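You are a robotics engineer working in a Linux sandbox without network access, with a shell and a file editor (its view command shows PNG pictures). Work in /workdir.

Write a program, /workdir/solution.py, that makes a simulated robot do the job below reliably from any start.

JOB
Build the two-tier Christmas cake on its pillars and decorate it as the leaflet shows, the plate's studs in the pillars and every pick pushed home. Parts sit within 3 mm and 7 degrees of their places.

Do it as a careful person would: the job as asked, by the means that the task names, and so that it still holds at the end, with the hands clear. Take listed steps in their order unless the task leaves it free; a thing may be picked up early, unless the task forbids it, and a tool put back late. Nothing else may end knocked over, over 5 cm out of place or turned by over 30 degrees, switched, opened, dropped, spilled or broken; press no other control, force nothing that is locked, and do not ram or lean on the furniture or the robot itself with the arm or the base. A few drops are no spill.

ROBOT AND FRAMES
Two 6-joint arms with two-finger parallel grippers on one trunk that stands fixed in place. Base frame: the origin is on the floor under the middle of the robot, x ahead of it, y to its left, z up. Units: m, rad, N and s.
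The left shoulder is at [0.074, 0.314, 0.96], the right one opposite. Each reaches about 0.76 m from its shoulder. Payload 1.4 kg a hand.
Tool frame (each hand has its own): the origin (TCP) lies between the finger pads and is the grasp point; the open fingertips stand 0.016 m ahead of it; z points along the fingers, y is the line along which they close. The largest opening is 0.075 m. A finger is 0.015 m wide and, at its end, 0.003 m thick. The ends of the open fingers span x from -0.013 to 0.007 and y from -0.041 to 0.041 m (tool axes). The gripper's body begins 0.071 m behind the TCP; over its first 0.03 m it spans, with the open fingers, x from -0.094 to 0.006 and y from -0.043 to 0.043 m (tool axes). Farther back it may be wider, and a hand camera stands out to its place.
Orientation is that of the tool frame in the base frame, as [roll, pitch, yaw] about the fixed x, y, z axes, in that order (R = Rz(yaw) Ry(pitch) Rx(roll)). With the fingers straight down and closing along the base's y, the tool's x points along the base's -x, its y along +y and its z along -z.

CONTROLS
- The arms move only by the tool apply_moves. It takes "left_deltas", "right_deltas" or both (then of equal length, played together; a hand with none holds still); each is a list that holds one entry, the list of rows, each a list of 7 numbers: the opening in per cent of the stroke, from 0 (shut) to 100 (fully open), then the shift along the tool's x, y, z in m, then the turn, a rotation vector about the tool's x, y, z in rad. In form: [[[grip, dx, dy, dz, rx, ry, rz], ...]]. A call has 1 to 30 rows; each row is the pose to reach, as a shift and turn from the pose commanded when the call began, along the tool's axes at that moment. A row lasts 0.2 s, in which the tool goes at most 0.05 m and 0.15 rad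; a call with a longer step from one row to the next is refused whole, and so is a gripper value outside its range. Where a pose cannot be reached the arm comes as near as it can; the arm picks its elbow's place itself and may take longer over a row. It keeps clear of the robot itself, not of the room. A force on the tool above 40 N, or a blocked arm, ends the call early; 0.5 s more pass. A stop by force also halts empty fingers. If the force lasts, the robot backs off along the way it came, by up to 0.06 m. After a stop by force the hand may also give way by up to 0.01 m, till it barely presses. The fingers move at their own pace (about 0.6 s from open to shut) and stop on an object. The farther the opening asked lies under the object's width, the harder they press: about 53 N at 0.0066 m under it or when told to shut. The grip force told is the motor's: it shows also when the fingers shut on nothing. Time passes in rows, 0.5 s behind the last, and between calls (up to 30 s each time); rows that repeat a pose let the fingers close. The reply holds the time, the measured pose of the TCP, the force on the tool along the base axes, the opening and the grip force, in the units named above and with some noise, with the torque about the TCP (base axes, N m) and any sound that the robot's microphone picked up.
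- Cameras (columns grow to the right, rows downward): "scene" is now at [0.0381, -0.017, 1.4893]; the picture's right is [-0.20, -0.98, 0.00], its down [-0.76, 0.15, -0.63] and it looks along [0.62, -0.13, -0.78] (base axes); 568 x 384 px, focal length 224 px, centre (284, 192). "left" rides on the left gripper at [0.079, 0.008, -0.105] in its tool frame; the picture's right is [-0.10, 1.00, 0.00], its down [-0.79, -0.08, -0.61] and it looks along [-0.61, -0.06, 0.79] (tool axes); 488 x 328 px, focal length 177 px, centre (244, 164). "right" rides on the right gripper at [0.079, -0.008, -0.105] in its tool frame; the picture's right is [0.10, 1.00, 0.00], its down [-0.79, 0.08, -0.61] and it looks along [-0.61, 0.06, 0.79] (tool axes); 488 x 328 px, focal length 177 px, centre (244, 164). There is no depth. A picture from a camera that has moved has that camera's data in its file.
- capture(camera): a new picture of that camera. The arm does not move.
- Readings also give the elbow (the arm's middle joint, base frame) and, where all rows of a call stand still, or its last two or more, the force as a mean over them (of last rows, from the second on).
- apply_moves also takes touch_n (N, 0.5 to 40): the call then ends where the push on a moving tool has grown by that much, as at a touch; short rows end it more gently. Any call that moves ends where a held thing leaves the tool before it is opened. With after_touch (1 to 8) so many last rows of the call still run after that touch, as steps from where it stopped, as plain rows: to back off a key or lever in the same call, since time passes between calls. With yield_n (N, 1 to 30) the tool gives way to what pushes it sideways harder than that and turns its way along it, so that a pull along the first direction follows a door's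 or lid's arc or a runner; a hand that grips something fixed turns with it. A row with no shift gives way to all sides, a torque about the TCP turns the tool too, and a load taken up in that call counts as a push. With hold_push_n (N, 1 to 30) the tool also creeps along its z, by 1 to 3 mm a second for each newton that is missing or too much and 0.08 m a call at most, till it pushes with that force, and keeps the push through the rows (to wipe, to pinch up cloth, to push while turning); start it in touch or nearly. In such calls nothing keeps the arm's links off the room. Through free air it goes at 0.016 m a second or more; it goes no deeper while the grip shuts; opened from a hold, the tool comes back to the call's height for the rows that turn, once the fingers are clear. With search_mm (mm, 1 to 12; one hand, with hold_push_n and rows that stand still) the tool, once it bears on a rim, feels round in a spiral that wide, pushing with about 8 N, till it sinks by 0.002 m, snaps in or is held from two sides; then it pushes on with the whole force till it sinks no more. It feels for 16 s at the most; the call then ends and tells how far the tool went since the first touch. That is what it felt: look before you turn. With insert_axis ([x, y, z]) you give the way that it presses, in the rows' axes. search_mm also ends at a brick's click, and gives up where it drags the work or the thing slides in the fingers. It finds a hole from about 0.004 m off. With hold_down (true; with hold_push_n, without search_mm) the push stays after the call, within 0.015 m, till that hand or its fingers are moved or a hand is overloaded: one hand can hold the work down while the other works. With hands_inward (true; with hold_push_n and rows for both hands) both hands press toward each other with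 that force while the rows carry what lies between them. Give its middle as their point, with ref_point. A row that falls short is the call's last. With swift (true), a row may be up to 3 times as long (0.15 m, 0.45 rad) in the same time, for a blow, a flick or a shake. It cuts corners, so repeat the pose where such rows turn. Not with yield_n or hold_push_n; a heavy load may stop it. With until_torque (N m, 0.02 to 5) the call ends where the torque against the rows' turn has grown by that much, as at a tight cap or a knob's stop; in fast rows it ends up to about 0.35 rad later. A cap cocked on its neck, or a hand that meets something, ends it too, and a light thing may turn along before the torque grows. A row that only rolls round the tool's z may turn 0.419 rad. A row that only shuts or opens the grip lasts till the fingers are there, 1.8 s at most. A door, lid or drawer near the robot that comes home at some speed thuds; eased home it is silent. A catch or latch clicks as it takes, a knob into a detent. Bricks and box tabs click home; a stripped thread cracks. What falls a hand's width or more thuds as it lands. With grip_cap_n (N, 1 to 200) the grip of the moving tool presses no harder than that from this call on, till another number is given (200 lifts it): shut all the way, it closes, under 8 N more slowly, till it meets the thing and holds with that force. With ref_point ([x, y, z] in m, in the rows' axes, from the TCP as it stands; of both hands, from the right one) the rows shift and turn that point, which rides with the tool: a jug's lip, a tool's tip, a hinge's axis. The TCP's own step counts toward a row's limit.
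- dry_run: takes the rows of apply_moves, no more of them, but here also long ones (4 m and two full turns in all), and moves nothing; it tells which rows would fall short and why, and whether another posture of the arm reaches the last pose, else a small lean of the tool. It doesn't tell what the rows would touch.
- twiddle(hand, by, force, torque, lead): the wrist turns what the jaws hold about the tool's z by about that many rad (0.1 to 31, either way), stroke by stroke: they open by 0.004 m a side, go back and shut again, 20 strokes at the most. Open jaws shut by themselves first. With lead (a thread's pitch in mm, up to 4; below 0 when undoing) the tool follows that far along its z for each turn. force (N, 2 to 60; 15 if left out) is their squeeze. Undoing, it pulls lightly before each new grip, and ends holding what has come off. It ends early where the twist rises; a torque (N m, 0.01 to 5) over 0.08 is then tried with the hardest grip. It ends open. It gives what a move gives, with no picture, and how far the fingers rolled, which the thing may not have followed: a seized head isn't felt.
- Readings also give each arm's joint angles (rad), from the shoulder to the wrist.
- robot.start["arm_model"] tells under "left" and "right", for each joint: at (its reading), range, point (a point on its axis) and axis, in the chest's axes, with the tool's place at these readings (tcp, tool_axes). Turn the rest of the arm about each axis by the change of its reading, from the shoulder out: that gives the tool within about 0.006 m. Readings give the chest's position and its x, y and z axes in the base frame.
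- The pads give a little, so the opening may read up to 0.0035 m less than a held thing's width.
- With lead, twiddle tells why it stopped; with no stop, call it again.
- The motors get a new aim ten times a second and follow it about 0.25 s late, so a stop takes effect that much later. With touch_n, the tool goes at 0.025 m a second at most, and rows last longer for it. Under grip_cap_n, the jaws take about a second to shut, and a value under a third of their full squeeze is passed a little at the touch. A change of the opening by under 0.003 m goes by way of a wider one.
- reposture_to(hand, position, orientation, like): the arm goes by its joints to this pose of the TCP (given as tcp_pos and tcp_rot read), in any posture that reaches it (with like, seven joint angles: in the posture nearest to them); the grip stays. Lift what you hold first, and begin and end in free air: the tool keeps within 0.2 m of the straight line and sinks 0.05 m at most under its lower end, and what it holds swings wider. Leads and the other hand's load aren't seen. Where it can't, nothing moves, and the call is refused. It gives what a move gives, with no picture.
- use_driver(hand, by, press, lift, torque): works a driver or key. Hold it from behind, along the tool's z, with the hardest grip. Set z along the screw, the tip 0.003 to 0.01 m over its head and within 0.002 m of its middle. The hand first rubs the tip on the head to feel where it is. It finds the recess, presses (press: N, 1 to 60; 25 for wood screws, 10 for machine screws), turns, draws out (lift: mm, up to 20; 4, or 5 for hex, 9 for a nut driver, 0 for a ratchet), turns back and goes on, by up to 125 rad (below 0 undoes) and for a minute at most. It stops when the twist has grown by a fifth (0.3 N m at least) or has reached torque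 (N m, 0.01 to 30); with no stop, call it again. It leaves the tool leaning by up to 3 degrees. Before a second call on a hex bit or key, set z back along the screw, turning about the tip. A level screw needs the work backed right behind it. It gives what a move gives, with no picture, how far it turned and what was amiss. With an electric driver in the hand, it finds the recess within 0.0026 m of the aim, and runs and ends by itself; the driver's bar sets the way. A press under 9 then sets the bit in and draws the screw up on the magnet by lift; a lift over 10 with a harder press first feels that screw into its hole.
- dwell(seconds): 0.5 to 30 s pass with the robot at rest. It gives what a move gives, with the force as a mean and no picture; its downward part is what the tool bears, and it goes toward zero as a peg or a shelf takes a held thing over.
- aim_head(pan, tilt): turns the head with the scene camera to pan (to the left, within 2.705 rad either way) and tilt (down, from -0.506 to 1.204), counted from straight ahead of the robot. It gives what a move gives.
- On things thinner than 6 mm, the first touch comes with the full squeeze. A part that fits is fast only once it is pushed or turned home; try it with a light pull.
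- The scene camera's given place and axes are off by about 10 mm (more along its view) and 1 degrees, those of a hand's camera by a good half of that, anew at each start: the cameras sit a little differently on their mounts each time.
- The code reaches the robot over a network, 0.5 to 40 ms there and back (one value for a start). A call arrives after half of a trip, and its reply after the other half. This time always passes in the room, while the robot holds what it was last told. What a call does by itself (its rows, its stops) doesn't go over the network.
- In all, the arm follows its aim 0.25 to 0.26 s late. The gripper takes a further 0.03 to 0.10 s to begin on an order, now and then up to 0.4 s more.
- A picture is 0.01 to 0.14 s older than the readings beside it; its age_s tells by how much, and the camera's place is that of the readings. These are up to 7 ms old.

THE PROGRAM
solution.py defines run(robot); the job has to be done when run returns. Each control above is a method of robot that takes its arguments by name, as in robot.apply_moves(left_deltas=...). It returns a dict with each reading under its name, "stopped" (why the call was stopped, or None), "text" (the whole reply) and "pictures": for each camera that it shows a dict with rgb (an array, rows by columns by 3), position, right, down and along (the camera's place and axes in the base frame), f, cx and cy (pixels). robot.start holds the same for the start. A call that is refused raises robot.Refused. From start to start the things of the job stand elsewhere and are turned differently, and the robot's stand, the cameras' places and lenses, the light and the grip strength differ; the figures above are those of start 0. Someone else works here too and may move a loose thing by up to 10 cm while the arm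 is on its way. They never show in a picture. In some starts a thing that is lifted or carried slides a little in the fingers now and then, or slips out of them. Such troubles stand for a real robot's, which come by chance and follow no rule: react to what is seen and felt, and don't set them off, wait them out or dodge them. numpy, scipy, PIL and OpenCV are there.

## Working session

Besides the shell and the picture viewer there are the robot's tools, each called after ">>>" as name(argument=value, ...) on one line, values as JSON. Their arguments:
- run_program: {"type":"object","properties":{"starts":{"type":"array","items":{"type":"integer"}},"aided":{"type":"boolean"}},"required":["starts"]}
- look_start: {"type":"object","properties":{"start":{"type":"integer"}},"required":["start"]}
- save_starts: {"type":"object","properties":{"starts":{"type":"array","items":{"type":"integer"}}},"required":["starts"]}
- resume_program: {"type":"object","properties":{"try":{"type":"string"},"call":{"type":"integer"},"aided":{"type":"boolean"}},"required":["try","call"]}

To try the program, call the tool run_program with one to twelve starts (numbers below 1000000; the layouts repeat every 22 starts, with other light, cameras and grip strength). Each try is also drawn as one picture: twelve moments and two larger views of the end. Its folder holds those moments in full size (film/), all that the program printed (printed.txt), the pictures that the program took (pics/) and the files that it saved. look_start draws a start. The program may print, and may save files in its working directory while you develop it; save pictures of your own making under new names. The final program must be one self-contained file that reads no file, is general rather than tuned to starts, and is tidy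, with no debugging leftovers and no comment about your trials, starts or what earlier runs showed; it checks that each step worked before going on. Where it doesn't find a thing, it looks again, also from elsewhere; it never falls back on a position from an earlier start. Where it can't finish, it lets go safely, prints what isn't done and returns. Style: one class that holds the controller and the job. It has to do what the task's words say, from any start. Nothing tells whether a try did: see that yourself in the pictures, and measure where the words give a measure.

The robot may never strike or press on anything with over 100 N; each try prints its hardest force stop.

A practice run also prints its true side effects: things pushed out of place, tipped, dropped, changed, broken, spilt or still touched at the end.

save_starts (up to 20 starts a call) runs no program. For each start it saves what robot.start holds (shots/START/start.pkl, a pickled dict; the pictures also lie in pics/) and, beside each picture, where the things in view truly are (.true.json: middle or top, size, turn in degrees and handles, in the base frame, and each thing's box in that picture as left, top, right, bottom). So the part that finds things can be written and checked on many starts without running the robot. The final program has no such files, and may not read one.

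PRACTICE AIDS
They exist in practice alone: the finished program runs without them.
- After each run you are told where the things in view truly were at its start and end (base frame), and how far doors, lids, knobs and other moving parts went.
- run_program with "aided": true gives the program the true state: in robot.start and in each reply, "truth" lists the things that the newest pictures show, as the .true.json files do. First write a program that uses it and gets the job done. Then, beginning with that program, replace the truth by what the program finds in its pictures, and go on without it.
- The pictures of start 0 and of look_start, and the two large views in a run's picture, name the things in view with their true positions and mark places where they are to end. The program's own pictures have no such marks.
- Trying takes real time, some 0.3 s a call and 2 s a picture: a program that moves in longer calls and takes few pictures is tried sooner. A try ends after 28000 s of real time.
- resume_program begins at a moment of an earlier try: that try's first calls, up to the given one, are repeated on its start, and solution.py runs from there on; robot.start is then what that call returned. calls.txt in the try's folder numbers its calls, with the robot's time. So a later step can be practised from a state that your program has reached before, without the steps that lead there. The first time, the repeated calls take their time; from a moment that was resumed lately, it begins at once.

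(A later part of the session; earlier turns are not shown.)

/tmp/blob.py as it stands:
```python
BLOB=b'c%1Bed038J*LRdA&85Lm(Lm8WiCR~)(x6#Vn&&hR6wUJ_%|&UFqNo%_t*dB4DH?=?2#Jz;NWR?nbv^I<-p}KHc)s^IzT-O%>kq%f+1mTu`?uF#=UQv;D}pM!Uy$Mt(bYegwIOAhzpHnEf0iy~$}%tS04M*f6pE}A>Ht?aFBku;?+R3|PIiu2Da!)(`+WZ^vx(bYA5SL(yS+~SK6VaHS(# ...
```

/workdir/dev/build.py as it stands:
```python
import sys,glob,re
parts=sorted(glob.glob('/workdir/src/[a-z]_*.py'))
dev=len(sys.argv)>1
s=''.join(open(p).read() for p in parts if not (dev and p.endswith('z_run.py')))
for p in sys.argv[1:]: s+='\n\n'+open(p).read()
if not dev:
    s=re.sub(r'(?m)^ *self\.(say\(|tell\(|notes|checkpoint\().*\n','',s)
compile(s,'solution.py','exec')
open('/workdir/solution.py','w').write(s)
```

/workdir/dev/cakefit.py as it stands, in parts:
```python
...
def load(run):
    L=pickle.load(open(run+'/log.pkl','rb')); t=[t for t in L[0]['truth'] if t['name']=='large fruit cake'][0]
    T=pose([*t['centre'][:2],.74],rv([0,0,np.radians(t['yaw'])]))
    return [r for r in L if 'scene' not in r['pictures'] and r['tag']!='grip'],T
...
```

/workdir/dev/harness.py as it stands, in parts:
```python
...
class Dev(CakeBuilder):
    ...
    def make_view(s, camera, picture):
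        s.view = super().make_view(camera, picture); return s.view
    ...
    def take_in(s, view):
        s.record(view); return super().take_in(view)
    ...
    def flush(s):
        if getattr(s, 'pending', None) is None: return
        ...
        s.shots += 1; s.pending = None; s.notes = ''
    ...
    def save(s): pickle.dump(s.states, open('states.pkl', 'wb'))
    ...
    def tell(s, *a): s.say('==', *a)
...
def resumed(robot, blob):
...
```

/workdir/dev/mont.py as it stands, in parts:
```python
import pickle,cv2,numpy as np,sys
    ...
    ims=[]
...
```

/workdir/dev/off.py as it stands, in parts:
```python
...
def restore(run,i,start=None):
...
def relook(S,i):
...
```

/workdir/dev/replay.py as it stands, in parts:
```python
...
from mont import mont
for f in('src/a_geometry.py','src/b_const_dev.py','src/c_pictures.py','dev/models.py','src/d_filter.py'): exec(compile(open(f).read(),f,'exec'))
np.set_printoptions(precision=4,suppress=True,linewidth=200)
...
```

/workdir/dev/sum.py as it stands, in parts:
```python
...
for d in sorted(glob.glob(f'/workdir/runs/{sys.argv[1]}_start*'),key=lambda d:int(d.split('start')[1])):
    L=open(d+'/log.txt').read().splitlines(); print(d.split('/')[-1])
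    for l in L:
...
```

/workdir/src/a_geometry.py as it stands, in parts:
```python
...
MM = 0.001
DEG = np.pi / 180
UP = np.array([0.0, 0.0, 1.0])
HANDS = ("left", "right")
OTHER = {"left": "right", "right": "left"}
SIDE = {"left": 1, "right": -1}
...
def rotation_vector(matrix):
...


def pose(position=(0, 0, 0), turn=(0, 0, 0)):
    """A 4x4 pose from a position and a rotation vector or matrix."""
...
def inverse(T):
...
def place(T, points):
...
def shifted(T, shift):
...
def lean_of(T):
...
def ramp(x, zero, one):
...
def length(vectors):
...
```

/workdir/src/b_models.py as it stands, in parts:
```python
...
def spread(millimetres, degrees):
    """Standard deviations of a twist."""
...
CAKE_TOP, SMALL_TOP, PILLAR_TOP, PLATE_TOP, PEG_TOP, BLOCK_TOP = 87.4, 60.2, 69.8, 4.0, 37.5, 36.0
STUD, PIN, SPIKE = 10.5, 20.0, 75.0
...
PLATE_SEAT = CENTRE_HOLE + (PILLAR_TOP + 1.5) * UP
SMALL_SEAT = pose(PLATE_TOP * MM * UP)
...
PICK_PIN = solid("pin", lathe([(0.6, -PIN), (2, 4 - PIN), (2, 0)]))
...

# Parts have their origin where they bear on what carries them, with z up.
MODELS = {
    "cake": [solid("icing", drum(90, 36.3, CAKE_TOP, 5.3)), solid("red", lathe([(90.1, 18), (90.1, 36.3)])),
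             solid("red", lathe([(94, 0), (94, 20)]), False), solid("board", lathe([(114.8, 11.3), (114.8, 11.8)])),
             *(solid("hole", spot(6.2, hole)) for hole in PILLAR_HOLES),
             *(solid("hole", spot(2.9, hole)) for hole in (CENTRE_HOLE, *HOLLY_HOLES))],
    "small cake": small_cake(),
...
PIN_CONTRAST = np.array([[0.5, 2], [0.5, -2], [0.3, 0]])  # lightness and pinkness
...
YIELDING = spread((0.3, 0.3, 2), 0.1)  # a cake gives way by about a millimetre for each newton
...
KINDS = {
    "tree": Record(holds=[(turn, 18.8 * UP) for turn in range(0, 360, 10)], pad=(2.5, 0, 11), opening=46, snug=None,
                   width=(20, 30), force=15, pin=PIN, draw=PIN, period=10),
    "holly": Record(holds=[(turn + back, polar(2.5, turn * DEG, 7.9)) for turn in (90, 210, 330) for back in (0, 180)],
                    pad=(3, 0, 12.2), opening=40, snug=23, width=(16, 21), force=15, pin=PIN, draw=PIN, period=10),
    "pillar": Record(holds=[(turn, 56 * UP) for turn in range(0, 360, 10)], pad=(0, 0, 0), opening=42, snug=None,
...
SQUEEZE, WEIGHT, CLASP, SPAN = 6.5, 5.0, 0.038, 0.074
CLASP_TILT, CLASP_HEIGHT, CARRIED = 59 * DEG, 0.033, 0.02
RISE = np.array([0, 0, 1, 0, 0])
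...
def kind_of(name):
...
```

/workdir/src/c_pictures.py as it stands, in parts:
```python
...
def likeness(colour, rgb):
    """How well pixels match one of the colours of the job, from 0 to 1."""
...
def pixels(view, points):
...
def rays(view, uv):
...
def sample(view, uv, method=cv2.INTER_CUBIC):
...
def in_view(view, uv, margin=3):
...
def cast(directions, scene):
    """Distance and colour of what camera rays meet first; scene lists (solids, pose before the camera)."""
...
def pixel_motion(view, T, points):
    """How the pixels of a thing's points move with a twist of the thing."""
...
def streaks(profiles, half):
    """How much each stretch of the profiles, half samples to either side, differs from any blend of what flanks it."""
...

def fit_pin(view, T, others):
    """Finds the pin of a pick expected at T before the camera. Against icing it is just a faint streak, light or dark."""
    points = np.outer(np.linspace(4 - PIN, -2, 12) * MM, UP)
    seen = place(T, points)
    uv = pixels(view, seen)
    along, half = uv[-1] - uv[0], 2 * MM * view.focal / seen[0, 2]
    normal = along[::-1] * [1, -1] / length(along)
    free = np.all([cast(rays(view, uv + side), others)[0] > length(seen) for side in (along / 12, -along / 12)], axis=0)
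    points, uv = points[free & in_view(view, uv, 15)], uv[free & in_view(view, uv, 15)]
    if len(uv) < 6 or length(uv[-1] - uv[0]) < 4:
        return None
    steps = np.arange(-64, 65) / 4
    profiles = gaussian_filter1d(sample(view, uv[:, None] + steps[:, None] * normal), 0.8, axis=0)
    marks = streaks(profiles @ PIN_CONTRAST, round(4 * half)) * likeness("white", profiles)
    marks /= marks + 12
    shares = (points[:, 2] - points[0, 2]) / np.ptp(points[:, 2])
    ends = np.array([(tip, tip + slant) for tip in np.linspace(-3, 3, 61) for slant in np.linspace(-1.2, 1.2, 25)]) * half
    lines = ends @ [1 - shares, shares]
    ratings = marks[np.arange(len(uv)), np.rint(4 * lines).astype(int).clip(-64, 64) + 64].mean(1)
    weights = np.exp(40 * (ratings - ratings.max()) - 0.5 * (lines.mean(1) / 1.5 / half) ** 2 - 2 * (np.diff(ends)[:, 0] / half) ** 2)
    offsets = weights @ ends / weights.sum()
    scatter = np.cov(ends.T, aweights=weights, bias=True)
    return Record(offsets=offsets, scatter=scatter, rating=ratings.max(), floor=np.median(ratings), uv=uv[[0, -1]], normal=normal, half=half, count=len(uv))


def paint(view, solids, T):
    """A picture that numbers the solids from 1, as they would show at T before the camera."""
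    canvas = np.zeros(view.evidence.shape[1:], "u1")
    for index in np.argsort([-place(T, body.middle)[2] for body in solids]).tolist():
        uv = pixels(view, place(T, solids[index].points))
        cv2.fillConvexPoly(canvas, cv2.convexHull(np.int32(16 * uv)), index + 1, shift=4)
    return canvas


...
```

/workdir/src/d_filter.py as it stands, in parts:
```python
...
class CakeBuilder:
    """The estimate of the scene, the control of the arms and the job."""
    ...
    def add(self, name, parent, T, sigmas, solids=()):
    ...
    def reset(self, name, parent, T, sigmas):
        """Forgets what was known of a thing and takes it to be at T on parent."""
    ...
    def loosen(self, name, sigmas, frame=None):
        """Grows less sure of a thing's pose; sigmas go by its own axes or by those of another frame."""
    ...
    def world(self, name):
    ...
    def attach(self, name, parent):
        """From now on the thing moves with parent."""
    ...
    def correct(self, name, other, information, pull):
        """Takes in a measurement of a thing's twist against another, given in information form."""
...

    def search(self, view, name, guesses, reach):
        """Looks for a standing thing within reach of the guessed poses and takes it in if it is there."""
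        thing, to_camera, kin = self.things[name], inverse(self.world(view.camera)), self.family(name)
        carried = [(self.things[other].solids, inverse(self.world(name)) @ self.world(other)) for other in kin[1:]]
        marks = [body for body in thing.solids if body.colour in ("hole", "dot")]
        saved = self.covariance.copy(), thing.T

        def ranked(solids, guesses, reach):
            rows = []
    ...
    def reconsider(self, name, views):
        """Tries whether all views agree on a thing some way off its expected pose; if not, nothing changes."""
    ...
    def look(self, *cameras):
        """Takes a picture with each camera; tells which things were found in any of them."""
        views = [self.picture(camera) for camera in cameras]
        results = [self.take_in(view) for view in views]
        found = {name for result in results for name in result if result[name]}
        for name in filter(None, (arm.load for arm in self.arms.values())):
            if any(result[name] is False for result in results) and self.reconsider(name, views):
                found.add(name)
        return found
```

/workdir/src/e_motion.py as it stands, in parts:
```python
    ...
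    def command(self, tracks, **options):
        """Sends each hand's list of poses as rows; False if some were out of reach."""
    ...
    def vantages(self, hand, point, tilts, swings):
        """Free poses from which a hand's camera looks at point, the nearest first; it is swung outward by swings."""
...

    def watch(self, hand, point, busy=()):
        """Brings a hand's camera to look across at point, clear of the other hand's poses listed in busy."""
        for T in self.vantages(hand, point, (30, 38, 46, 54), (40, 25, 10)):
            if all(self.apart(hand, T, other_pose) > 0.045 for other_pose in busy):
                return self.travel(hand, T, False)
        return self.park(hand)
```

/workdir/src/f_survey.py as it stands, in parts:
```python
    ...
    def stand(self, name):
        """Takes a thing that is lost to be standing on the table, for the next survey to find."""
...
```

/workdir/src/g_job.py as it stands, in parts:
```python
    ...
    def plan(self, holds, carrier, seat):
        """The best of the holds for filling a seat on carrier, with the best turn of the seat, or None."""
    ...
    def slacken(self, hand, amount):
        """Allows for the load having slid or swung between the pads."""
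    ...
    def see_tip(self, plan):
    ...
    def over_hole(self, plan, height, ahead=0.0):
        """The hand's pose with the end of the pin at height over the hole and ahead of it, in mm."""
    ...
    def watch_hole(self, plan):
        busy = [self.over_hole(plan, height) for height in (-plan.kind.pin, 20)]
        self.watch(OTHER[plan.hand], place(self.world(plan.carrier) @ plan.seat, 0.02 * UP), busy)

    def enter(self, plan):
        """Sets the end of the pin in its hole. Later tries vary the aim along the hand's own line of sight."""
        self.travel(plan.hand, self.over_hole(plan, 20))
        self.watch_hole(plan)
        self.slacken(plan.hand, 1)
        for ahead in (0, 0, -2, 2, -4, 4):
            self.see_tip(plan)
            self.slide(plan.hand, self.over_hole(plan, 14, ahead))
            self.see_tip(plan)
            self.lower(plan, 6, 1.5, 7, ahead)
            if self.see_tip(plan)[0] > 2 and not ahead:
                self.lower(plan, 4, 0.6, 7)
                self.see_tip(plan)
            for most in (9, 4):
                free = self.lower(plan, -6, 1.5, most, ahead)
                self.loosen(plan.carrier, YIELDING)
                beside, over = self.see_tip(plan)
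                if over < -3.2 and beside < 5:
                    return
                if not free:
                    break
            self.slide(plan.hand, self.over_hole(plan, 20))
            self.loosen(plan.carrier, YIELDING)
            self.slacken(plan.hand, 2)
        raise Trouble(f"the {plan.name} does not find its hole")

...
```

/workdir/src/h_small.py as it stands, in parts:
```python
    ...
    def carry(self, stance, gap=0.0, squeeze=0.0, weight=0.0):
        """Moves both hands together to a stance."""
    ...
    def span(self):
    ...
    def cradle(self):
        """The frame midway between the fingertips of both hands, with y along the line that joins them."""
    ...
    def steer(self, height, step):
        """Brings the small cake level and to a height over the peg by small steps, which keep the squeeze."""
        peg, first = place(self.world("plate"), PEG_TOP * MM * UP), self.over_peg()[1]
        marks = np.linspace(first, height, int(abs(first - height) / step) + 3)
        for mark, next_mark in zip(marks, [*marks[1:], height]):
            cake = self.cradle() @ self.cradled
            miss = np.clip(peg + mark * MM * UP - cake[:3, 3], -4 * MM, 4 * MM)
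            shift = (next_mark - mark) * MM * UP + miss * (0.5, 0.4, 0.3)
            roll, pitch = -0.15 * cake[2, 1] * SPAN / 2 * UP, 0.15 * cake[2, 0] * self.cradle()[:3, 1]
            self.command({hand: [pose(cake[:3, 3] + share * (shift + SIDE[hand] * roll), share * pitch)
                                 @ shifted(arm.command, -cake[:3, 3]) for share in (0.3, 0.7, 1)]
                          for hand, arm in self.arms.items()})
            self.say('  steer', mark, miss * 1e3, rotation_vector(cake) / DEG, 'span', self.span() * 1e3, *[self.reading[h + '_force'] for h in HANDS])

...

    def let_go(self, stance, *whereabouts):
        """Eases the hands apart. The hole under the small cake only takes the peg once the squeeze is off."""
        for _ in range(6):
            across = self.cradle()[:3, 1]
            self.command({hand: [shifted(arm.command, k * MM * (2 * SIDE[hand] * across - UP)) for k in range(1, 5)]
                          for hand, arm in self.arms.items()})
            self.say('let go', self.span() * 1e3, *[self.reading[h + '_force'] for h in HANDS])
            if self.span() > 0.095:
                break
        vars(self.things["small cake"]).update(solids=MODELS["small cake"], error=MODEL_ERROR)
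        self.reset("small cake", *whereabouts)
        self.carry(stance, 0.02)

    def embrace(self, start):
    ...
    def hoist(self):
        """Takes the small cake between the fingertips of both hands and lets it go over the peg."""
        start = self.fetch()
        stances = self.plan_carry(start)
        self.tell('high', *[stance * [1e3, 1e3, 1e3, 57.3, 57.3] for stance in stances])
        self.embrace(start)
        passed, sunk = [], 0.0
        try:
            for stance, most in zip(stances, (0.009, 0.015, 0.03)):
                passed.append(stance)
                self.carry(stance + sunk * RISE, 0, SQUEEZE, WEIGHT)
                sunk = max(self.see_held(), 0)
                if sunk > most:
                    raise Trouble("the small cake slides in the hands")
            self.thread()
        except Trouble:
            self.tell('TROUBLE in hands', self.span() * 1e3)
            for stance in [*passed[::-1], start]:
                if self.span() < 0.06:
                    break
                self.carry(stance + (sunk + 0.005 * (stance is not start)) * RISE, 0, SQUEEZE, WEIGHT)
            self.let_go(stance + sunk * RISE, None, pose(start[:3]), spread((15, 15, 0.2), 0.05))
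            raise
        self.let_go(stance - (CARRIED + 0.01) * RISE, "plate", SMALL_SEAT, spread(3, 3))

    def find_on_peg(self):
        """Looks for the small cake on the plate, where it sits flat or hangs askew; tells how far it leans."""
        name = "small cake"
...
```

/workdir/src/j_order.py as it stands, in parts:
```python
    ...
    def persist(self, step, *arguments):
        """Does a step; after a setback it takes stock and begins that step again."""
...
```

View /tmp/z.png

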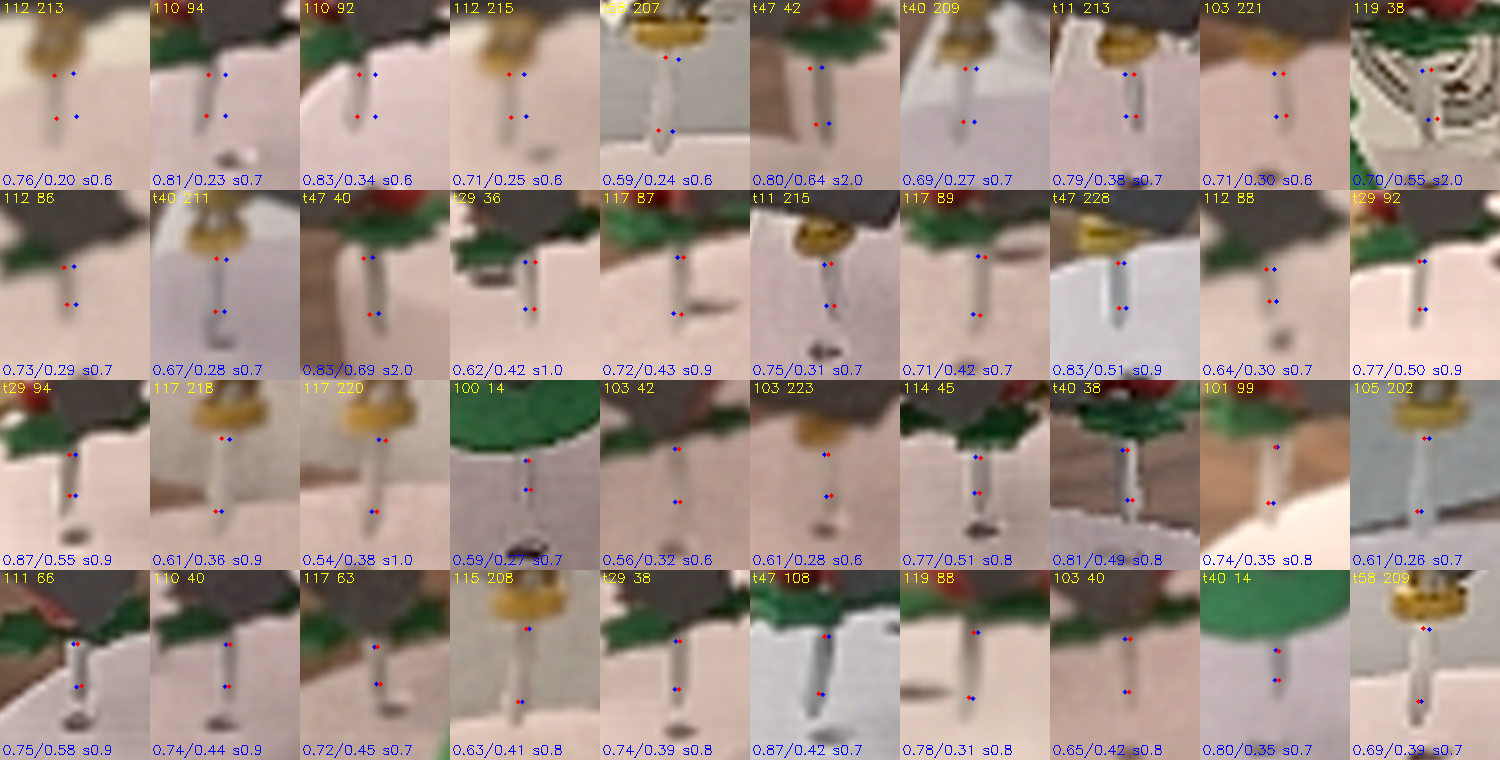

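```bash
cd /workdir; cat > /tmp/p4.py <<'E'
exec(open('/workdir/dev/off.py').read())
def top_only(solids): return [Record(**{**vars(body), "colour": body.colour if body.colour == "hole" else "icing", "traced": body.colour in ("icing", "hole")}) for body in solids]
cases=[x for x in pickle.load(open('/tmp/tips.pkl','rb')) if x['tip'][2]<0 and x['run'][:3]=='067' and x['run'][-3:] in ('110','111','112','113','117','119') and x['i']<230]
S={}; out=[]
for x in cases:
    if x['run'] not in S: S={x['run']:pickle.load(open(f"/workdir/runs/{x['run']}/states.pkl",'rb'))}
    if x['run'][-3:]=='110' and x['i']>100: continue
    s=S[x['run']]; name=x['name']; carrier='small cake' if name=='snowflake' else 'cake'
    b,v,t=restore(s,x['i']-1); b.__class__=Dev; b.notes=''; b.things[carrier].solids=top_only(MODELS[carrier]); f=[b.take_in(v)[carrier]]
    v=CakeBuilder.make_view(b,s[x['i']][1],s[x['i']][2]); f.append(b.take_in(v)[carrier])
    top={'t':CAKE_TOP,'h':CAKE_TOP,'s':SMALL_TOP}.get(name[0],PLATE_SEAT[2] if name=='plate' else CAKE_TOP+.7)
    z=place(inverse(b.world(carrier))@b.world(name),-KINDS[kind_of(name)].pin*MM*UP)[2]/MM-top
    out.append((kind_of(name),x['tip'][2]>-9,z-x['tip'][2],all(f)))
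    if abs(z-x['tip'][2])>1 or not all(f): print(x['run'][-3:],x['i'],name,'old %.1f new %.1f'%(x['tip'][2],z),f)
for k in KINDS:
    for e in (True,False):
        d=np.array([o[2] for o in out if o[0]==k and o[1]==e])
        if len(d): print(k,'enter' if e else 'press',len(d),'median %.2f min %.2f max %.2f'%(np.median(d),d.min(),d.max()))
P=[x for x in pickle.load(open('/tmp/pins.pkl','rb')) if not x['own'] and x['k']==2 and x['name'][0] in 'ht']
el=np.array([np.degrees(np.arcsin(-x['T'][:3,2]@x['T'][:3,3]/length(x['T'][:3,3]))) for x in P]); ok=np.array([fit_pin(x['view'],x['T'],x['others']) is not None for x in P])
for lo in range(10,50,5): m=(el>=lo)&(el<lo+5); print('elev',lo,m.sum(),ok[m].sum())
E
time python3 /tmp/p4.py
```

```text
110 96 holly 1 old -5.0 new -0.9 [True, True]
110 98 holly 1 old -18.4 new -19.7 [False, False]
110 100 holly 1 old -19.5 new -19.9 [False, False]
111 110 pillar 2 old -4.8 new -4.8 [None, True]
111 128 pillar 3 old -7.7 new -7.8 [None, True]
111 130 pillar 3 old -74.7 new -74.7 [False, True]
112 112 pillar 1 old -4.4 new -4.4 [None, True]
112 114 pillar 1 old -76.8 new -75.0 [False, True]
112 132 pillar 3 old -0.4 new -0.4 [None, True]
112 134 pillar 3 old -4.1 new -4.1 [None, True]
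112 223 snowflake old -20.9 new -19.1 [True, False]
113 130 pillar 2 old -8.2 new -8.2 [None, True]
117 109 pillar 3 old -3.5 new -3.5 [None, True]
119 112 pillar 3 old -4.1 new -4.1 [None, True]
119 114 pillar 3 old -74.3 new -74.3 [False, True]
119 135 pillar 2 old -73.5 new -73.5 [False, True]
tree enter 6 median -0.01 min -0.04 max 0.04
tree press 6 median -0.02 min -0.04 max 0.08
holly enter 19 median 0.02 min -0.17 max 4.10
holly press 20 median 0.04 min -1.27 max 0.26
pillar enter 19 median -0.00 min -0.08 max 0.24
pillar press 18 median 0.05 min -0.07 max 1.82
snowflake enter 4 median 0.04 min -0.03 max 0.10
snowflake press 8 median 0.12 min -0.14 max 1.77
plate enter 8 median -0.00 min -0.04 max 0.06
plate press 4 median -0.01 min -0.05 max 0.05
elev 10 0 0
elev 15 27 24
elev 20 15 13
elev 25 16 16
elev 30 36 8
elev 35 0 0
elev 40 0 0
elev 45 0 0
real	0m55.518s
user	1m28.736s
sys	0m1.089s
```

```bash
cd /workdir; python3 - <<'E'
import re
def sub(p,a,b):
    s=open(p).read(); assert s.count(a)==1,(p,a,s.count(a)); open(p,'w').write(s.replace(a,b))
p='src/c_pictures.py'; s=open(p).read()
a=s.index('def fit_pin('); b=s.index('def paint(')
s=s[:a]+'''def fit_pin(view, T, others):
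    """Finds the pin of a pick expected at T before the camera. Against icing it is just a faint streak, light or dark."""
    points = np.outer(np.linspace(4 - PIN, -2, 12) * MM, UP)
    seen = place(T, points)
    uv = pixels(view, seen)
    along, half = uv[-1] - uv[0], 2 * MM * view.focal / seen[0, 2]
    normal = along[::-1] * [1, -1] / length(along)
    free = np.all([cast(rays(view, uv + side), others)[0] > length(seen) for side in (along / 12, -along / 12)], axis=0)
    points, uv = points[free & in_view(view, uv, 15)], uv[free & in_view(view, uv, 15)]
    if len(uv) < 6 or length(uv[-1] - uv[0]) < 4:
        return None
    profiles = gaussian_filter1d(sample(view, uv[:, None] + np.arange(-64, 65)[:, None] / 4 * normal), 0.8, axis=0)
    marks = streaks(profiles @ PIN_CONTRAST, round(4 * half)) * likeness("white", profiles)
    tips, slants = np.array(list(product(np.linspace(-3, 3, 61), np.linspace(-1.2, 1.2, 25)))).T
    lines = half * (tips[:, None] + np.outer(slants, ramp(points[:, 2], points[0, 2], points[-1, 2])))
    ratings = (marks / (marks + 12))[np.arange(len(uv)), np.rint(4 * lines).astype(int).clip(-64, 64) + 64].mean(1)
    weights = np.exp(40 * ratings - 0.22 * (tips + slants / 2) ** 2 - 2 * slants ** 2)
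    offsets, scatter = np.average(lines[:, [0, -1]], 0, weights), np.cov(lines[:, [0, -1]].T, aweights=weights, bias=True)
    if ratings.max() < 0.45 or scatter[0, 0] > (0.55 * half) ** 2:
        return None
    slopes = normal @ pixel_motion(view, T, points[[0, -1]])
    weighed = slopes.T @ np.linalg.inv(scatter + 0.1 ** 2 * np.eye(2))
    return Record(information=weighed @ slopes, pull=weighed @ offsets, miss=abs(offsets[0]) * seen[0, 2] / view.focal)


'''+s[b:]
open(p,'w').write(s)
sub('src/d_filter.py','''    def search(self, view, name, guesses, reach):''','''    def observe_pin(self, view, hand):
        """Corrects a held pick by its pin, which from the side is a surer guide than what shows of its head."""
        name, to_camera = self.arms[hand].load, inverse(self.world(view.camera))
        scene = [([body for body in thing.solids if body is not PICK_PIN], to_camera @ self.world(other))
                 for other, thing in self.things.items()]
        result = fit_pin(view, to_camera @ self.world(name), scene)
        self.notes += ' PIN:%.1f' % (result.miss * 1e3) if result else ''
        if result:
            self.slacken(hand, result.miss / MM)
            self.correct(name, view.camera, result.information, result.pull)

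    def search(self, view, name, guesses, reach):''')
sub('src/d_filter.py','''        for name in filter(None, (arm.load for arm in self.arms.values())):
            if any(result[name] is False for result in results) and self.reconsider(name, views):
                found.add(name)
        return found
''','''        for hand, name in ((hand, arm.load) for hand, arm in self.arms.items() if arm.load):
            if any(result[name] is False for result in results) and self.reconsider(name, views):
                found.add(name)
            if name in found and OTHER[hand] in cameras and self.things[name].solids[0] is PICK_PIN:
                self.observe_pin(views[cameras.index(OTHER[hand])], hand)
        return found
''')
sub('src/e_motion.py','''    def watch(self, hand, point, busy=()):''','''    def watch(self, hand, point, busy=(), tilts=(30, 38, 46, 54)):''')
sub('src/e_motion.py','''self.vantages(hand, point, (30, 38, 46, 54), (40, 25, 10))''','''self.vantages(hand, point, tilts, (40, 25, 10))''')
sub('src/g_job.py','''        busy = [self.over_hole(plan, height) for height in (-plan.kind.pin, 20)]
        self.watch(OTHER[plan.hand], place(self.world(plan.carrier) @ plan.seat, 0.02 * UP), busy)
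''','''        """Has the free hand look on, if it can from low enough to see under the part's head."""
        busy = [self.over_hole(plan, height) for height in (-plan.kind.pin, 20)]
        self.watch(OTHER[plan.hand], place(self.world(plan.carrier) @ plan.seat, 0.02 * UP), busy, (39, 46, 54, 30))

    def has_entered(self, plan):
        """Whether the pin is in its hole. If not, it presses the cake's top down, so only the top is gone by."""
        carrier = self.things[plan.carrier]
        self.loosen(plan.carrier, YIELDING)
        carrier.solids = top_only(carrier.solids)
        try:
            beside, over = self.see_tip(plan)
        finally:
            carrier.solids = MODELS[plan.carrier]
        return over < -3.2 and beside < 5
''')
sub('src/g_job.py','''                self.loosen(plan.carrier, YIELDING)
                beside, over = self.see_tip(plan)
                if over < -3.2 and beside < 5:
                    return
''','''                if self.has_entered(plan):
                    return
''')
sub('src/b_models.py','''# Parts have their origin''','''def top_only(cake):
    """The model of a cake without the outlines under its icing."""
    return [Record(**{**vars(body), "colour": "hole" if body.colour == "hole" else "icing",
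                      "traced": body.colour in ("icing", "hole")}) for body in cake]


# Parts have their origin''')
E
grep -n "over_peg\|cradled" src/*.py | cut -c1-110; cat dev/blob.py; ls /tmp/t*.py; tail -n 30 /tmp/t9.py /tmp/t10.py | head -70
```

```text
src/d_filter.py:13:        self.lost = self.cradled = self.table_edge = None
src/h_small.py:133:        self.things[name].T = inverse(self.world("right")) @ self.cradle() @ self.cradled
src/h_small.py:136:        self.cradled = inverse(self.cradle()) @ self.world(name)
src/h_small.py:137:        self.say('held', (self.world('small cake') - self.world('plate'))[:3, 3] * 1e3, rot
src/h_small.py:138:        return -self.cradled[2, 3] - CLASP_HEIGHT
src/h_small.py:140:    def over_peg(self):
src/h_small.py:142:        x, y, z = (inverse(self.world("plate")) @ self.cradle() @ self.cradled)[:3, 3] / MM
src/h_small.py:147:        peg, first = place(self.world("plate"), PEG_TOP * MM * UP), self.over_peg()[1]
src/h_small.py:150:            cake = self.cradle() @ self.cradled
src/h_small.py:165:                if self.over_peg()[0] < 1.8 and height == 5:
src/h_small.py:170:                beside, over = self.over_peg()
src/h_small.py:203:        self.cradled = pose((0.0092, 0, -CLASP_HEIGHT))
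"""blob.py run tag [state index] -> /tmp/blob.py; prints the call to resume from"""
import sys,pickle,zlib,base64,re
calls,d=pickle.load(open(f'/workdir/runs/{sys.argv[1]}/ck_{sys.argv[2]}.pkl','rb'))
if len(sys.argv)>3:
    i=int(sys.argv[3]); S=pickle.load(open(f'/workdir/runs/{sys.argv[1]}/states.pkl','rb'))
    things,d['covariance'],d['arms']=pickle.loads(S[i][0])
    for n,(p,T,rows) in things.items(): d['things'][n].parent,d['things'][n].T=p,T
    L=open(f'/workdir/runs/{sys.argv[1]}/fits.txt').read().splitlines(); calls=int(L[i].split()[1][1:]); print(L[i][:60])
    while i+1<len(L) and int(L[i+1].split()[1][1:])==calls+1: i+=1; calls+=1
for n,t in d['things'].items():
    if n!='table' and t.solids: t.solids=()
for a in d['arms'].values(): a.opening=None
d['reading']={}
open('/tmp/blob.py','w').write('BLOB=%r\n'%base64.b85encode(zlib.compress(pickle.dumps((calls,d))))); print('call',calls)
/tmp/t1.py
/tmp/t10.py
/tmp/t11.py
/tmp/t12.py
/tmp/t2.py
/tmp/t3.py
/tmp/t4.py
/tmp/t5.py
/tmp/t6.py
/tmp/t7.py
/tmp/t8.py
/tmp/t9.py
==> /tmp/t9.py <==
                k = int(rnd.uniform(0.15, 0.9) * len(path))
                b.follow({h: path[:k]})
                at = b.world(n)[:3, 3]
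                b.set_grip(h, 0.06); b.arms[h].load = None
                b.reset(n, None, pose((5, 0, 0)), spread(1, 1))
                b.take_reading(b.robot.dwell(seconds=3))
                for hand in HANDS: b.park(hand)
                first = len(b.states)
                b.look('scene')
                c = [t for t in b.robot.truth if TRUE.get(t['name']) == kind and t['tilt'] > 3 and all(length(np.array(t['centre']) - s) > 0.006 for s in seen)]
                if not c:
                    b.tell('DROP', n, at * 1e3, 'not seen'); continue
                t = min(c, key=lambda t: length(np.array(t['centre']) - at)); p = np.array(t['centre']); seen.append(p)
                b.tell('DROP', n, at * 1e3, '->', p * 1e3, 'tilt', t['tilt'], 'yaw', t['yaw'], 'size', t['size'])
                if p[2] > 0.7:
                    near = 'left' if p[1] > -0.05 else 'right'
                    b.watch(near, p, tilts=(5, 15, 30, 45)); b.look(near)
                    b.watch(OTHER[near], p, [b.world(near)]); b.look(OTHER[near])
                drops.append(dict(name=n, at=at, truth=t, states=list(range(first, len(b.states)))))
            except Trouble as e:
                b.tell('TROUBLE', e)
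                b.back_off()
                if b.lost: b.reset(b.lost, None, pose((5, 0, 0)), spread(1, 1)); b.lost = None
                for hand, arm in b.arms.items():
                    if arm.load:
                        b.set_grip(hand, 0.06); b.reset(arm.load, None, pose((5, 0, 0)), spread(1, 1)); arm.load = None
    except Trouble as e:
        b.tell('GAVE UP', e, b.reading['time'])
    finally:
        b.flush(); b.save(); pickle.dump(drops, open('drops.pkl', 'wb'))

==> /tmp/t10.py <==
def run(robot):
    b = resumed(robot, BLOB)
    try:
        for w in (3.0,):
            b.set_grip('left', w * MM, 15)
            b.tell('ask', w, b.arms['left'].opening * 1e4, b.reading['left_finger_force'])
        b.set_grip('right', 0.003, 15); b.tell('empty', b.arms['right'].opening * 1e4, b.reading['right_finger_force'])
        b.set_grip('right', 0.012, 15); b.tell('empty', b.arms['right'].opening * 1e4, b.reading['right_finger_force'])
        b.set_grip('right', 0.002, 15); b.tell('empty', b.arms['right'].opening * 1e4, b.reading['right_finger_force'])
        b.set_grip('right', 0.012, 15); b.tell('empty', b.arms['right'].opening * 1e4, b.reading['right_finger_force'])
        b.set_grip('right', 0.0, 15); b.tell('empty', b.arms['right'].opening * 1e4, b.reading['right_finger_force'])
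        b.slide('left', shifted(b.world('left'), 0.035 * UP), 0.006)
        b.tell('up', b.arms['left'].opening * 1e4, b.reading['left_finger_force'], b.truth_of('holly 3'))
    except Trouble as e: b.tell(e)
    finally:
        b.flush(); b.save()
```

```bash
cd /workdir; cat > /tmp/q1.py <<'E'
exec(open('/workdir/dev/off.py').read())
import re
for d in sorted(glob.glob('/workdir/runs/067_start*')+glob.glob('/workdir/runs/052_start*')):
    L=[l for l in open(d+'/log.txt') if ' held ' in l and 'TROUBLE' not in l and 'STOP' not in l]
    if not L: continue
    i=int(L[0].split()[0][1:]); S=pickle.load(open(d+'/states.pkl','rb')); b,v,t=relook(S,i-1); C=b.world('small cake'); cr=b.cradle(); c=inverse(cr)@C
    out='%-4s pitch %5.1f sunk %4.1f span %.1f'%(d.split('start')[1],rotation_vector(c)[1]/DEG,-c[2,3]*1e3-33,b.span()*1e3)
    for h in HANDS:
        H=inverse(cr)@b.world(h); y=H[:3,1]*np.sign(H[0,1]); out+=' | yaw %.1f roll %4.1f op %.1f'%(SIDE[h]*np.degrees(np.arctan2(y[1],y[0])),np.degrees(np.arcsin(y[2])),b.arms[h].opening*1e3)
    b0,v,t=restore(S,i-3); b0.take_in(v); b1,v,t=restore(S,i-2)
    print(out,'| fwd %.1f'%((inverse(b1.cradle())@b0.world('small cake'))[0,3]*1e3))
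E
python3 /tmp/q1.py | sort -k3 -n
```

```text
116  pitch -12.5 sunk  6.3 span 77.8 | yaw 12.3 roll  0.4 op 38.4 | yaw 14.4 roll -0.4 op 38.6 | fwd 9.3
101  pitch  -6.5 sunk  3.5 span 78.8 | yaw 12.1 roll  2.1 op 38.4 | yaw 13.3 roll -2.1 op 38.1 | fwd 14.3
117  pitch  -5.1 sunk  3.7 span 77.3 | yaw 12.2 roll  1.0 op 38.3 | yaw 14.1 roll -1.0 op 38.4 | fwd 13.0
114  pitch  -4.8 sunk  4.1 span 75.4 | yaw 12.9 roll  0.9 op 38.1 | yaw 12.7 roll -0.9 op 38.1 | fwd 12.6
104  pitch  -4.5 sunk  3.1 span 76.8 | yaw 13.5 roll  2.1 op 38.0 | yaw 12.9 roll -2.1 op 38.0 | fwd 12.2
103  pitch  -4.3 sunk  6.0 span 76.4 | yaw 13.2 roll  0.9 op 38.4 | yaw 12.8 roll -0.9 op 38.1 | fwd 10.6
115  pitch  -3.9 sunk  4.8 span 74.7 | yaw 11.6 roll  1.2 op 38.3 | yaw 13.8 roll -1.2 op 38.3 | fwd 12.8
112  pitch  -3.8 sunk  4.2 span 75.5 | yaw 11.7 roll  0.1 op 37.8 | yaw 14.0 roll -0.1 op 37.8 | fwd 10.7
58   pitch  -3.4 sunk  3.6 span 76.8 | yaw 12.8 roll  1.4 op 37.9 | yaw 13.4 roll -1.4 op 38.3 | fwd 12.6
121  pitch  -3.3 sunk  5.6 span 76.6 | yaw 13.2 roll  0.7 op 38.0 | yaw 12.9 roll -0.7 op 38.0 | fwd 10.8
40   pitch  -3.3 sunk  5.5 span 78.1 | yaw 12.3 roll  0.5 op 38.5 | yaw 14.3 roll -0.5 op 38.2 | fwd 9.9
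119  pitch  -2.7 sunk  3.9 span 76.7 | yaw 10.9 roll  1.5 op 37.9 | yaw 15.1 roll -1.5 op 38.2 | fwd 11.3
11   pitch  -2.3 sunk  5.5 span 76.7 | yaw 13.4 roll  1.1 op 38.0 | yaw 12.6 roll -1.1 op 38.0 | fwd 10.0
113  pitch  -2.2 sunk  5.1 span 75.1 | yaw 13.1 roll  0.3 op 38.2 | yaw 12.9 roll -0.3 op 38.2 | fwd 11.5
47   pitch  -2.2 sunk  3.8 span 76.3 | yaw 13.5 roll  0.7 op 38.2 | yaw 12.2 roll -0.7 op 37.9 | fwd 11.9
118  pitch  -1.4 sunk  4.3 span 75.1 | yaw 14.5 roll  0.7 op 38.3 | yaw 11.5 roll -0.7 op 38.2 | fwd 10.6
29   pitch  -1.4 sunk  4.5 span 75.9 | yaw 12.2 roll  1.1 op 38.4 | yaw 14.3 roll -1.1 op 37.8 | fwd 10.7
105  pitch  -0.5 sunk  3.1 span 76.0 | yaw 11.8 roll  1.0 op 38.4 | yaw 14.4 roll -1.0 op 38.2 | fwd 10.4
111  pitch  -0.3 sunk  6.7 span 77.4 | yaw 12.3 roll  0.7 op 38.1 | yaw 14.0 roll -0.7 op 38.1 | fwd 10.1
102  pitch  -0.1 sunk  6.2 span 75.6 | yaw 13.0 roll  0.7 op 38.2 | yaw 13.1 roll -0.7 op 38.2 | fwd 10.5
120  pitch   0.4 sunk  3.5 span 79.3 | yaw 13.3 roll  1.3 op 38.4 | yaw 12.8 roll -1.3 op 38.6 | fwd 11.1
100  pitch   0.6 sunk  4.8 span 78.3 | yaw 12.8 roll  0.2 op 38.7 | yaw 13.5 roll -0.2 op 38.1 | fwd 10.7
```

```bash
cd /workdir; python3 - <<'E'
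def sub(p,a,b):
    s=open(p).read(); assert s.count(a)==1,(p,a,s.count(a)); open(p,'w').write(s.replace(a,b))
p='src/h_small.py'
sub(p,'''        """Brings the small cake level and to a height over the peg by small steps, which keep the squeeze."""
''','''        """Brings the small cake to a height over the peg by small steps, which keep the squeeze.

        It is levelled only by a few degrees, since it would go on swinging between the fingertips.
        """
''')
sub(p,'''            cake = self.cradle() @ self.cradled
            miss''','''            cradle = self.cradle()
            cake = cradle @ self.cradled
            miss''')
sub(p,'''            roll, pitch = -0.15 * cake[2, 1] * SPAN / 2 * UP, 0.15 * cake[2, 0] * self.cradle()[:3, 1]
            self.command({hand: [pose(cake[:3, 3] + share * (shift + SIDE[hand] * roll), share * pitch)
                                 @ shifted(arm.command, -cake[:3, 3]) for share in (0.3, 0.7, 1)]
                          for hand, arm in self.arms.items()})
''','''            roll = -0.15 * cake[2, 1] * SPAN / 2 * UP
            pitch = 0.15 * (cradle[2, 0] + np.clip(self.cradled[2, 0], -5 * DEG, 5 * DEG)) * cradle[:3, 1]
            if not self.command({hand: [pose(cake[:3, 3] + share * (shift + SIDE[hand] * roll), share * pitch)
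                                        @ shifted(arm.command, -cake[:3, 3]) for share in (0.3, 0.7, 1)]
                                 for hand, arm in self.arms.items()}):
                return
''')
sub(p,'''            for stance, most in zip(stances, (0.009, 0.015, 0.03)):''','''            for stance, most_sunk, most_lean in zip(stances, (0.009, 0.015, 0.03), (9, 14, 25)):''')
sub(p,'''                if sunk > most:
''','''                if sunk > most_sunk or lean_of(self.cradled) > most_lean * DEG:
''')
sub(p,'''            for stance in [*passed[::-1], start]:
                if self.span() < 0.06:
                    break
                self.carry(stance + (sunk + 0.005 * (stance is not start)) * RISE, 0, SQUEEZE, WEIGHT)
            self.let_go(stance + sunk * RISE, None, pose(start[:3]), spread((15, 15, 0.2), 0.05))
            raise
        self.let_go(stance - (CARRIED + 0.01) * RISE, "plate", SMALL_SEAT, spread(3, 3))
''','''            for stance in [*passed[::-1], start]:
                self.carry(stance + (sunk + 0.005 * (stance is not start)) * RISE, 0, SQUEEZE, WEIGHT)
                if self.span() < 0.06:
                    break
            self.let_go(stance + sunk * RISE)
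            if stance is not stances[-1]:
                self.stand("small cake")
            raise
        self.let_go(stance - (CARRIED + 0.01) * RISE)
''')
sub(p,'''    def let_go(self, stance, *whereabouts):''','''    def let_go(self, stance):''')
sub(p,'''        self.reset("small cake", *whereabouts)
        self.carry(stance, 0.02)
''','''        self.attach("small cake", "plate")
        self.carry(stance, 0.02)
''')
E
sed -n '/def let_go/,/def embrace/p' src/h_small.py; python3 dev/blob.py 067_start116 small; cat > /tmp/t13.py <<'E'
def run(robot):
    b = resumed(robot, BLOB)
    try:
        b.persist(b.survey); b.persist(b.stack); b.tell('END', list(b.seated))
    except Trouble as e: b.tell('GAVE UP', e)
    finally:
        b.flush(); b.save()
E
python3 dev/build.py dev/harness.py /tmp/blob.py /tmp/t13.py
```

```text
    def let_go(self, stance):
        """Eases the hands apart. The hole under the small cake only takes the peg once the squeeze is off."""
        for _ in range(6):
            across = self.cradle()[:3, 1]
            self.command({hand: [shifted(arm.command, k * MM * (2 * SIDE[hand] * across - UP)) for k in range(1, 5)]
                          for hand, arm in self.arms.items()})
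            self.say('let go', self.span() * 1e3, *[self.reading[h + '_force'] for h in HANDS])
            if self.span() > 0.095:
                break
        vars(self.things["small cake"]).update(solids=MODELS["small cake"], error=MODEL_ERROR)
        self.attach("small cake", "plate")
        self.carry(stance, 0.02)

    def embrace(self, start):
call 588
```

>>> resume_program(try="067_start116", call=588, aided=true)

```text
start 116: the program ran to its end; ended at 985 s after 129 calls; force stops 0; side effects: none; picture: runs/068_start116/film.png
truly, at the start (base frame, m): large fruit cake middle [0.617, -0.05, 0.783], turned -87.0 degrees; cake pillar middle [0.627, 0.241, 0.817], turned -99.0 degrees; holly pick middle [0.481, 0.259, 0.773], turned -99.0 degrees; cake pillar middle [0.617, 0.182, 0.817], turned -99.0 degrees; holly pick middle [0.471, 0.202, 0.773], turned -59.0 degrees; cake pillar middle [0.608, 0.123, 0.817], turned -99.0 degrees; holly pick middle [0.46, 0.144, 0.773], turned -19.0 degrees; sugar fir tree middle [0.541, 0.224, 0.792], turned -99.0 degrees; separator plate middle [0.483, -0.381, 0.763], turned -127.0 degrees; small fruit cake middle [0.66, -0.263, 0.77], turned -72.0 degrees; snowflake topper middle [0.53, 0.155, 0.789], turned -99.0 degrees
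truly, at the end (base frame, m): large fruit cake middle [0.617, -0.05, 0.783], turned -87.0 degrees; cake pillar middle [0.588, -0.007, 0.825], turned -118.0 degrees; holly pick middle [0.651, 0.01, 0.824], turned -118.0 degrees; cake pillar middle [0.593, -0.097, 0.825], turned -134.0 degrees; holly pick middle [0.551, -0.052, 0.824], turned -55.0 degrees; cake pillar middle [0.669, -0.047, 0.825], turned -86.0 degrees; holly pick middle [0.658, -0.107, 0.824], turned -76.0 degrees; sugar fir tree middle [0.617, -0.05, 0.843], turned -124.0 degrees; separator plate middle [0.618, -0.05, 0.912], turned -87.0 degrees; small fruit cake middle [0.619, -0.05, 0.932], turned -66.0 degrees; snowflake topper middle [0.53, 0.155, 0.789], turned -99.0 degrees; pillar block middle [0.548, 0.193, 0.758], turned -99.0 degrees; two-tier fruitcake leaflet middle [0.9, -0.065, 0.873], turned -95.0 degrees
```

```bash
cd /workdir; grep -v "steer\|lag\|let go" runs/068_start116/log.txt | sed 's/  */ /g; s/ true .*//' | cut -c1-170
```

```text
#0 c593 lift cost 12.2
#0 c593 == plan [435.0 -180.0 740.0 -9.0 59.0] 786.3
#3 c606 == dragged [435.0 -180.0 740.0]
#3 c606 lift cost -45.1
#3 c606 == plan [429.3 -180.7 740.0 -9.0 59.0] 830.7
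#3 c606 carry cost 115.2 0.0
#3 c606 == high [429.3 -180.7 790.0 -9.0 75.0] [429.3 -100.7 956.1 -9.0 75.0] [621.6 -46.5 956.1 0.0 75.0]
#5 c614 carry [428.2 -180.9 740.1] 20.0 0.0 span 120.4 (array([0.3, -0.2, -3.1]), [-0.4, 2.2, 1.6]) (array([1.1, 0.0, 1.8]), [0.5, -0.3, 1.8])
#7 c617 carry [428.3 -180.9 740.1] 12.0 0.0 span 100.6 (array([1.6, 0.8, -0.9]), [-1.7, 2.4, 1.9]) (array([1.4, -2.4, -0.9]), [-0.1, -0.4, -0.4])
#7 c618 carry [428.3 -180.9 740.1] 0.0 6.5 span 73.7 (array([1.4, 3.9, -4.6]), [0.6, 7.6, 2.4]) (array([-0.3, -2.1, -2.3]), [-1.5, -5.9, 1.2])
#7 c619 carry [429.3 -180.7 790.0] 0.0 6.5 span 74.7 (array([1.8, 3.7, -2.8]), [2.2, 2.9, -3.8]) (array([0.8, -1.5, 0.8]), [-1.9, -5.0, -2.9])
#9 c621 held [-185.3 -137.5 -112.9] [-0.5 -6.5 -9.6] [16.9 -0.5 -37.8 -0.7 -6.6 -1.0] span 78.2
#9 c622 carry [429.3 -100.7 960.9] 0.0 6.5 span 71.6 (array([2.3, 3.2, -0.4]), [1.0, 5.0, -4.4]) (array([1.5, -5.0, -2.3]), [-1.5, -5.4, -3.5])
#11 c624 held [-184.9 -58.7 57.1] [-4.8 -7.3 -10.8] [18.3 -0.8 -40.0 -0.5 -7.6 -2.4] span 75.1
#11 c625 carry [621.6 -46.5 963.1] 0.0 6.5 span 67.7 (array([1.2, 7.9, -7.5]), [-2.9, 6.1, -1.8]) (array([3.2, -4.9, 0.6]), [-4.8, -5.4, -4.1])
#13 c627 held [11.0 -0.5 58.0] [7.3 -9.8 -4.4] [20.5 -2.0 -41.9 -0.4 -9.8 -2.9] span 73.2
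#15 c637 held [3.5 2.5 50.2] [2.0 -9.3 -3.6] [22.5 -1.3 -41.9 -0.2 -12.2 -2.5] span 73.1
#17 c645 held [0.4 0.3 43.1] [-0.9 -8.0 -1.8] [22.8 -1.3 -42.0 0.0 -12.3 -2.7] span 72.9
#19 c657 held [-0.1 1.2 32.4] [1.5 -7.7 -4.0] [23.1 -0.9 -42.1 -0.3 -12.7 -3.0] span 72.7
#19 c661 carry [621.6 -46.5 926.1] 20.0 0.0 span 117.4 (array([-0.3, 1.0, 0.4]), [-0.5, 0.1, 1.3]) (array([1.6, -1.5, -0.6]), [2.5, 0.7, -0.3])
#21 c664 == tried small cake True
#23 c666 == on peg [2.0 -0.8 21.1 -11.8 -13.5 -2.0]
#23 c709 settle right 29.0 [0.5, -0.4, 2.2]
#27 c717 == on peg [0.7 -2.0 -0.6 -0.1 -0.0 -0.9]
#27 c717 == END ['tree', 'holly 3', 'holly 1', 'holly 2', 'pillar 3', 'pillar 2', 'pillar 1', 'plate', 'small cake']
```

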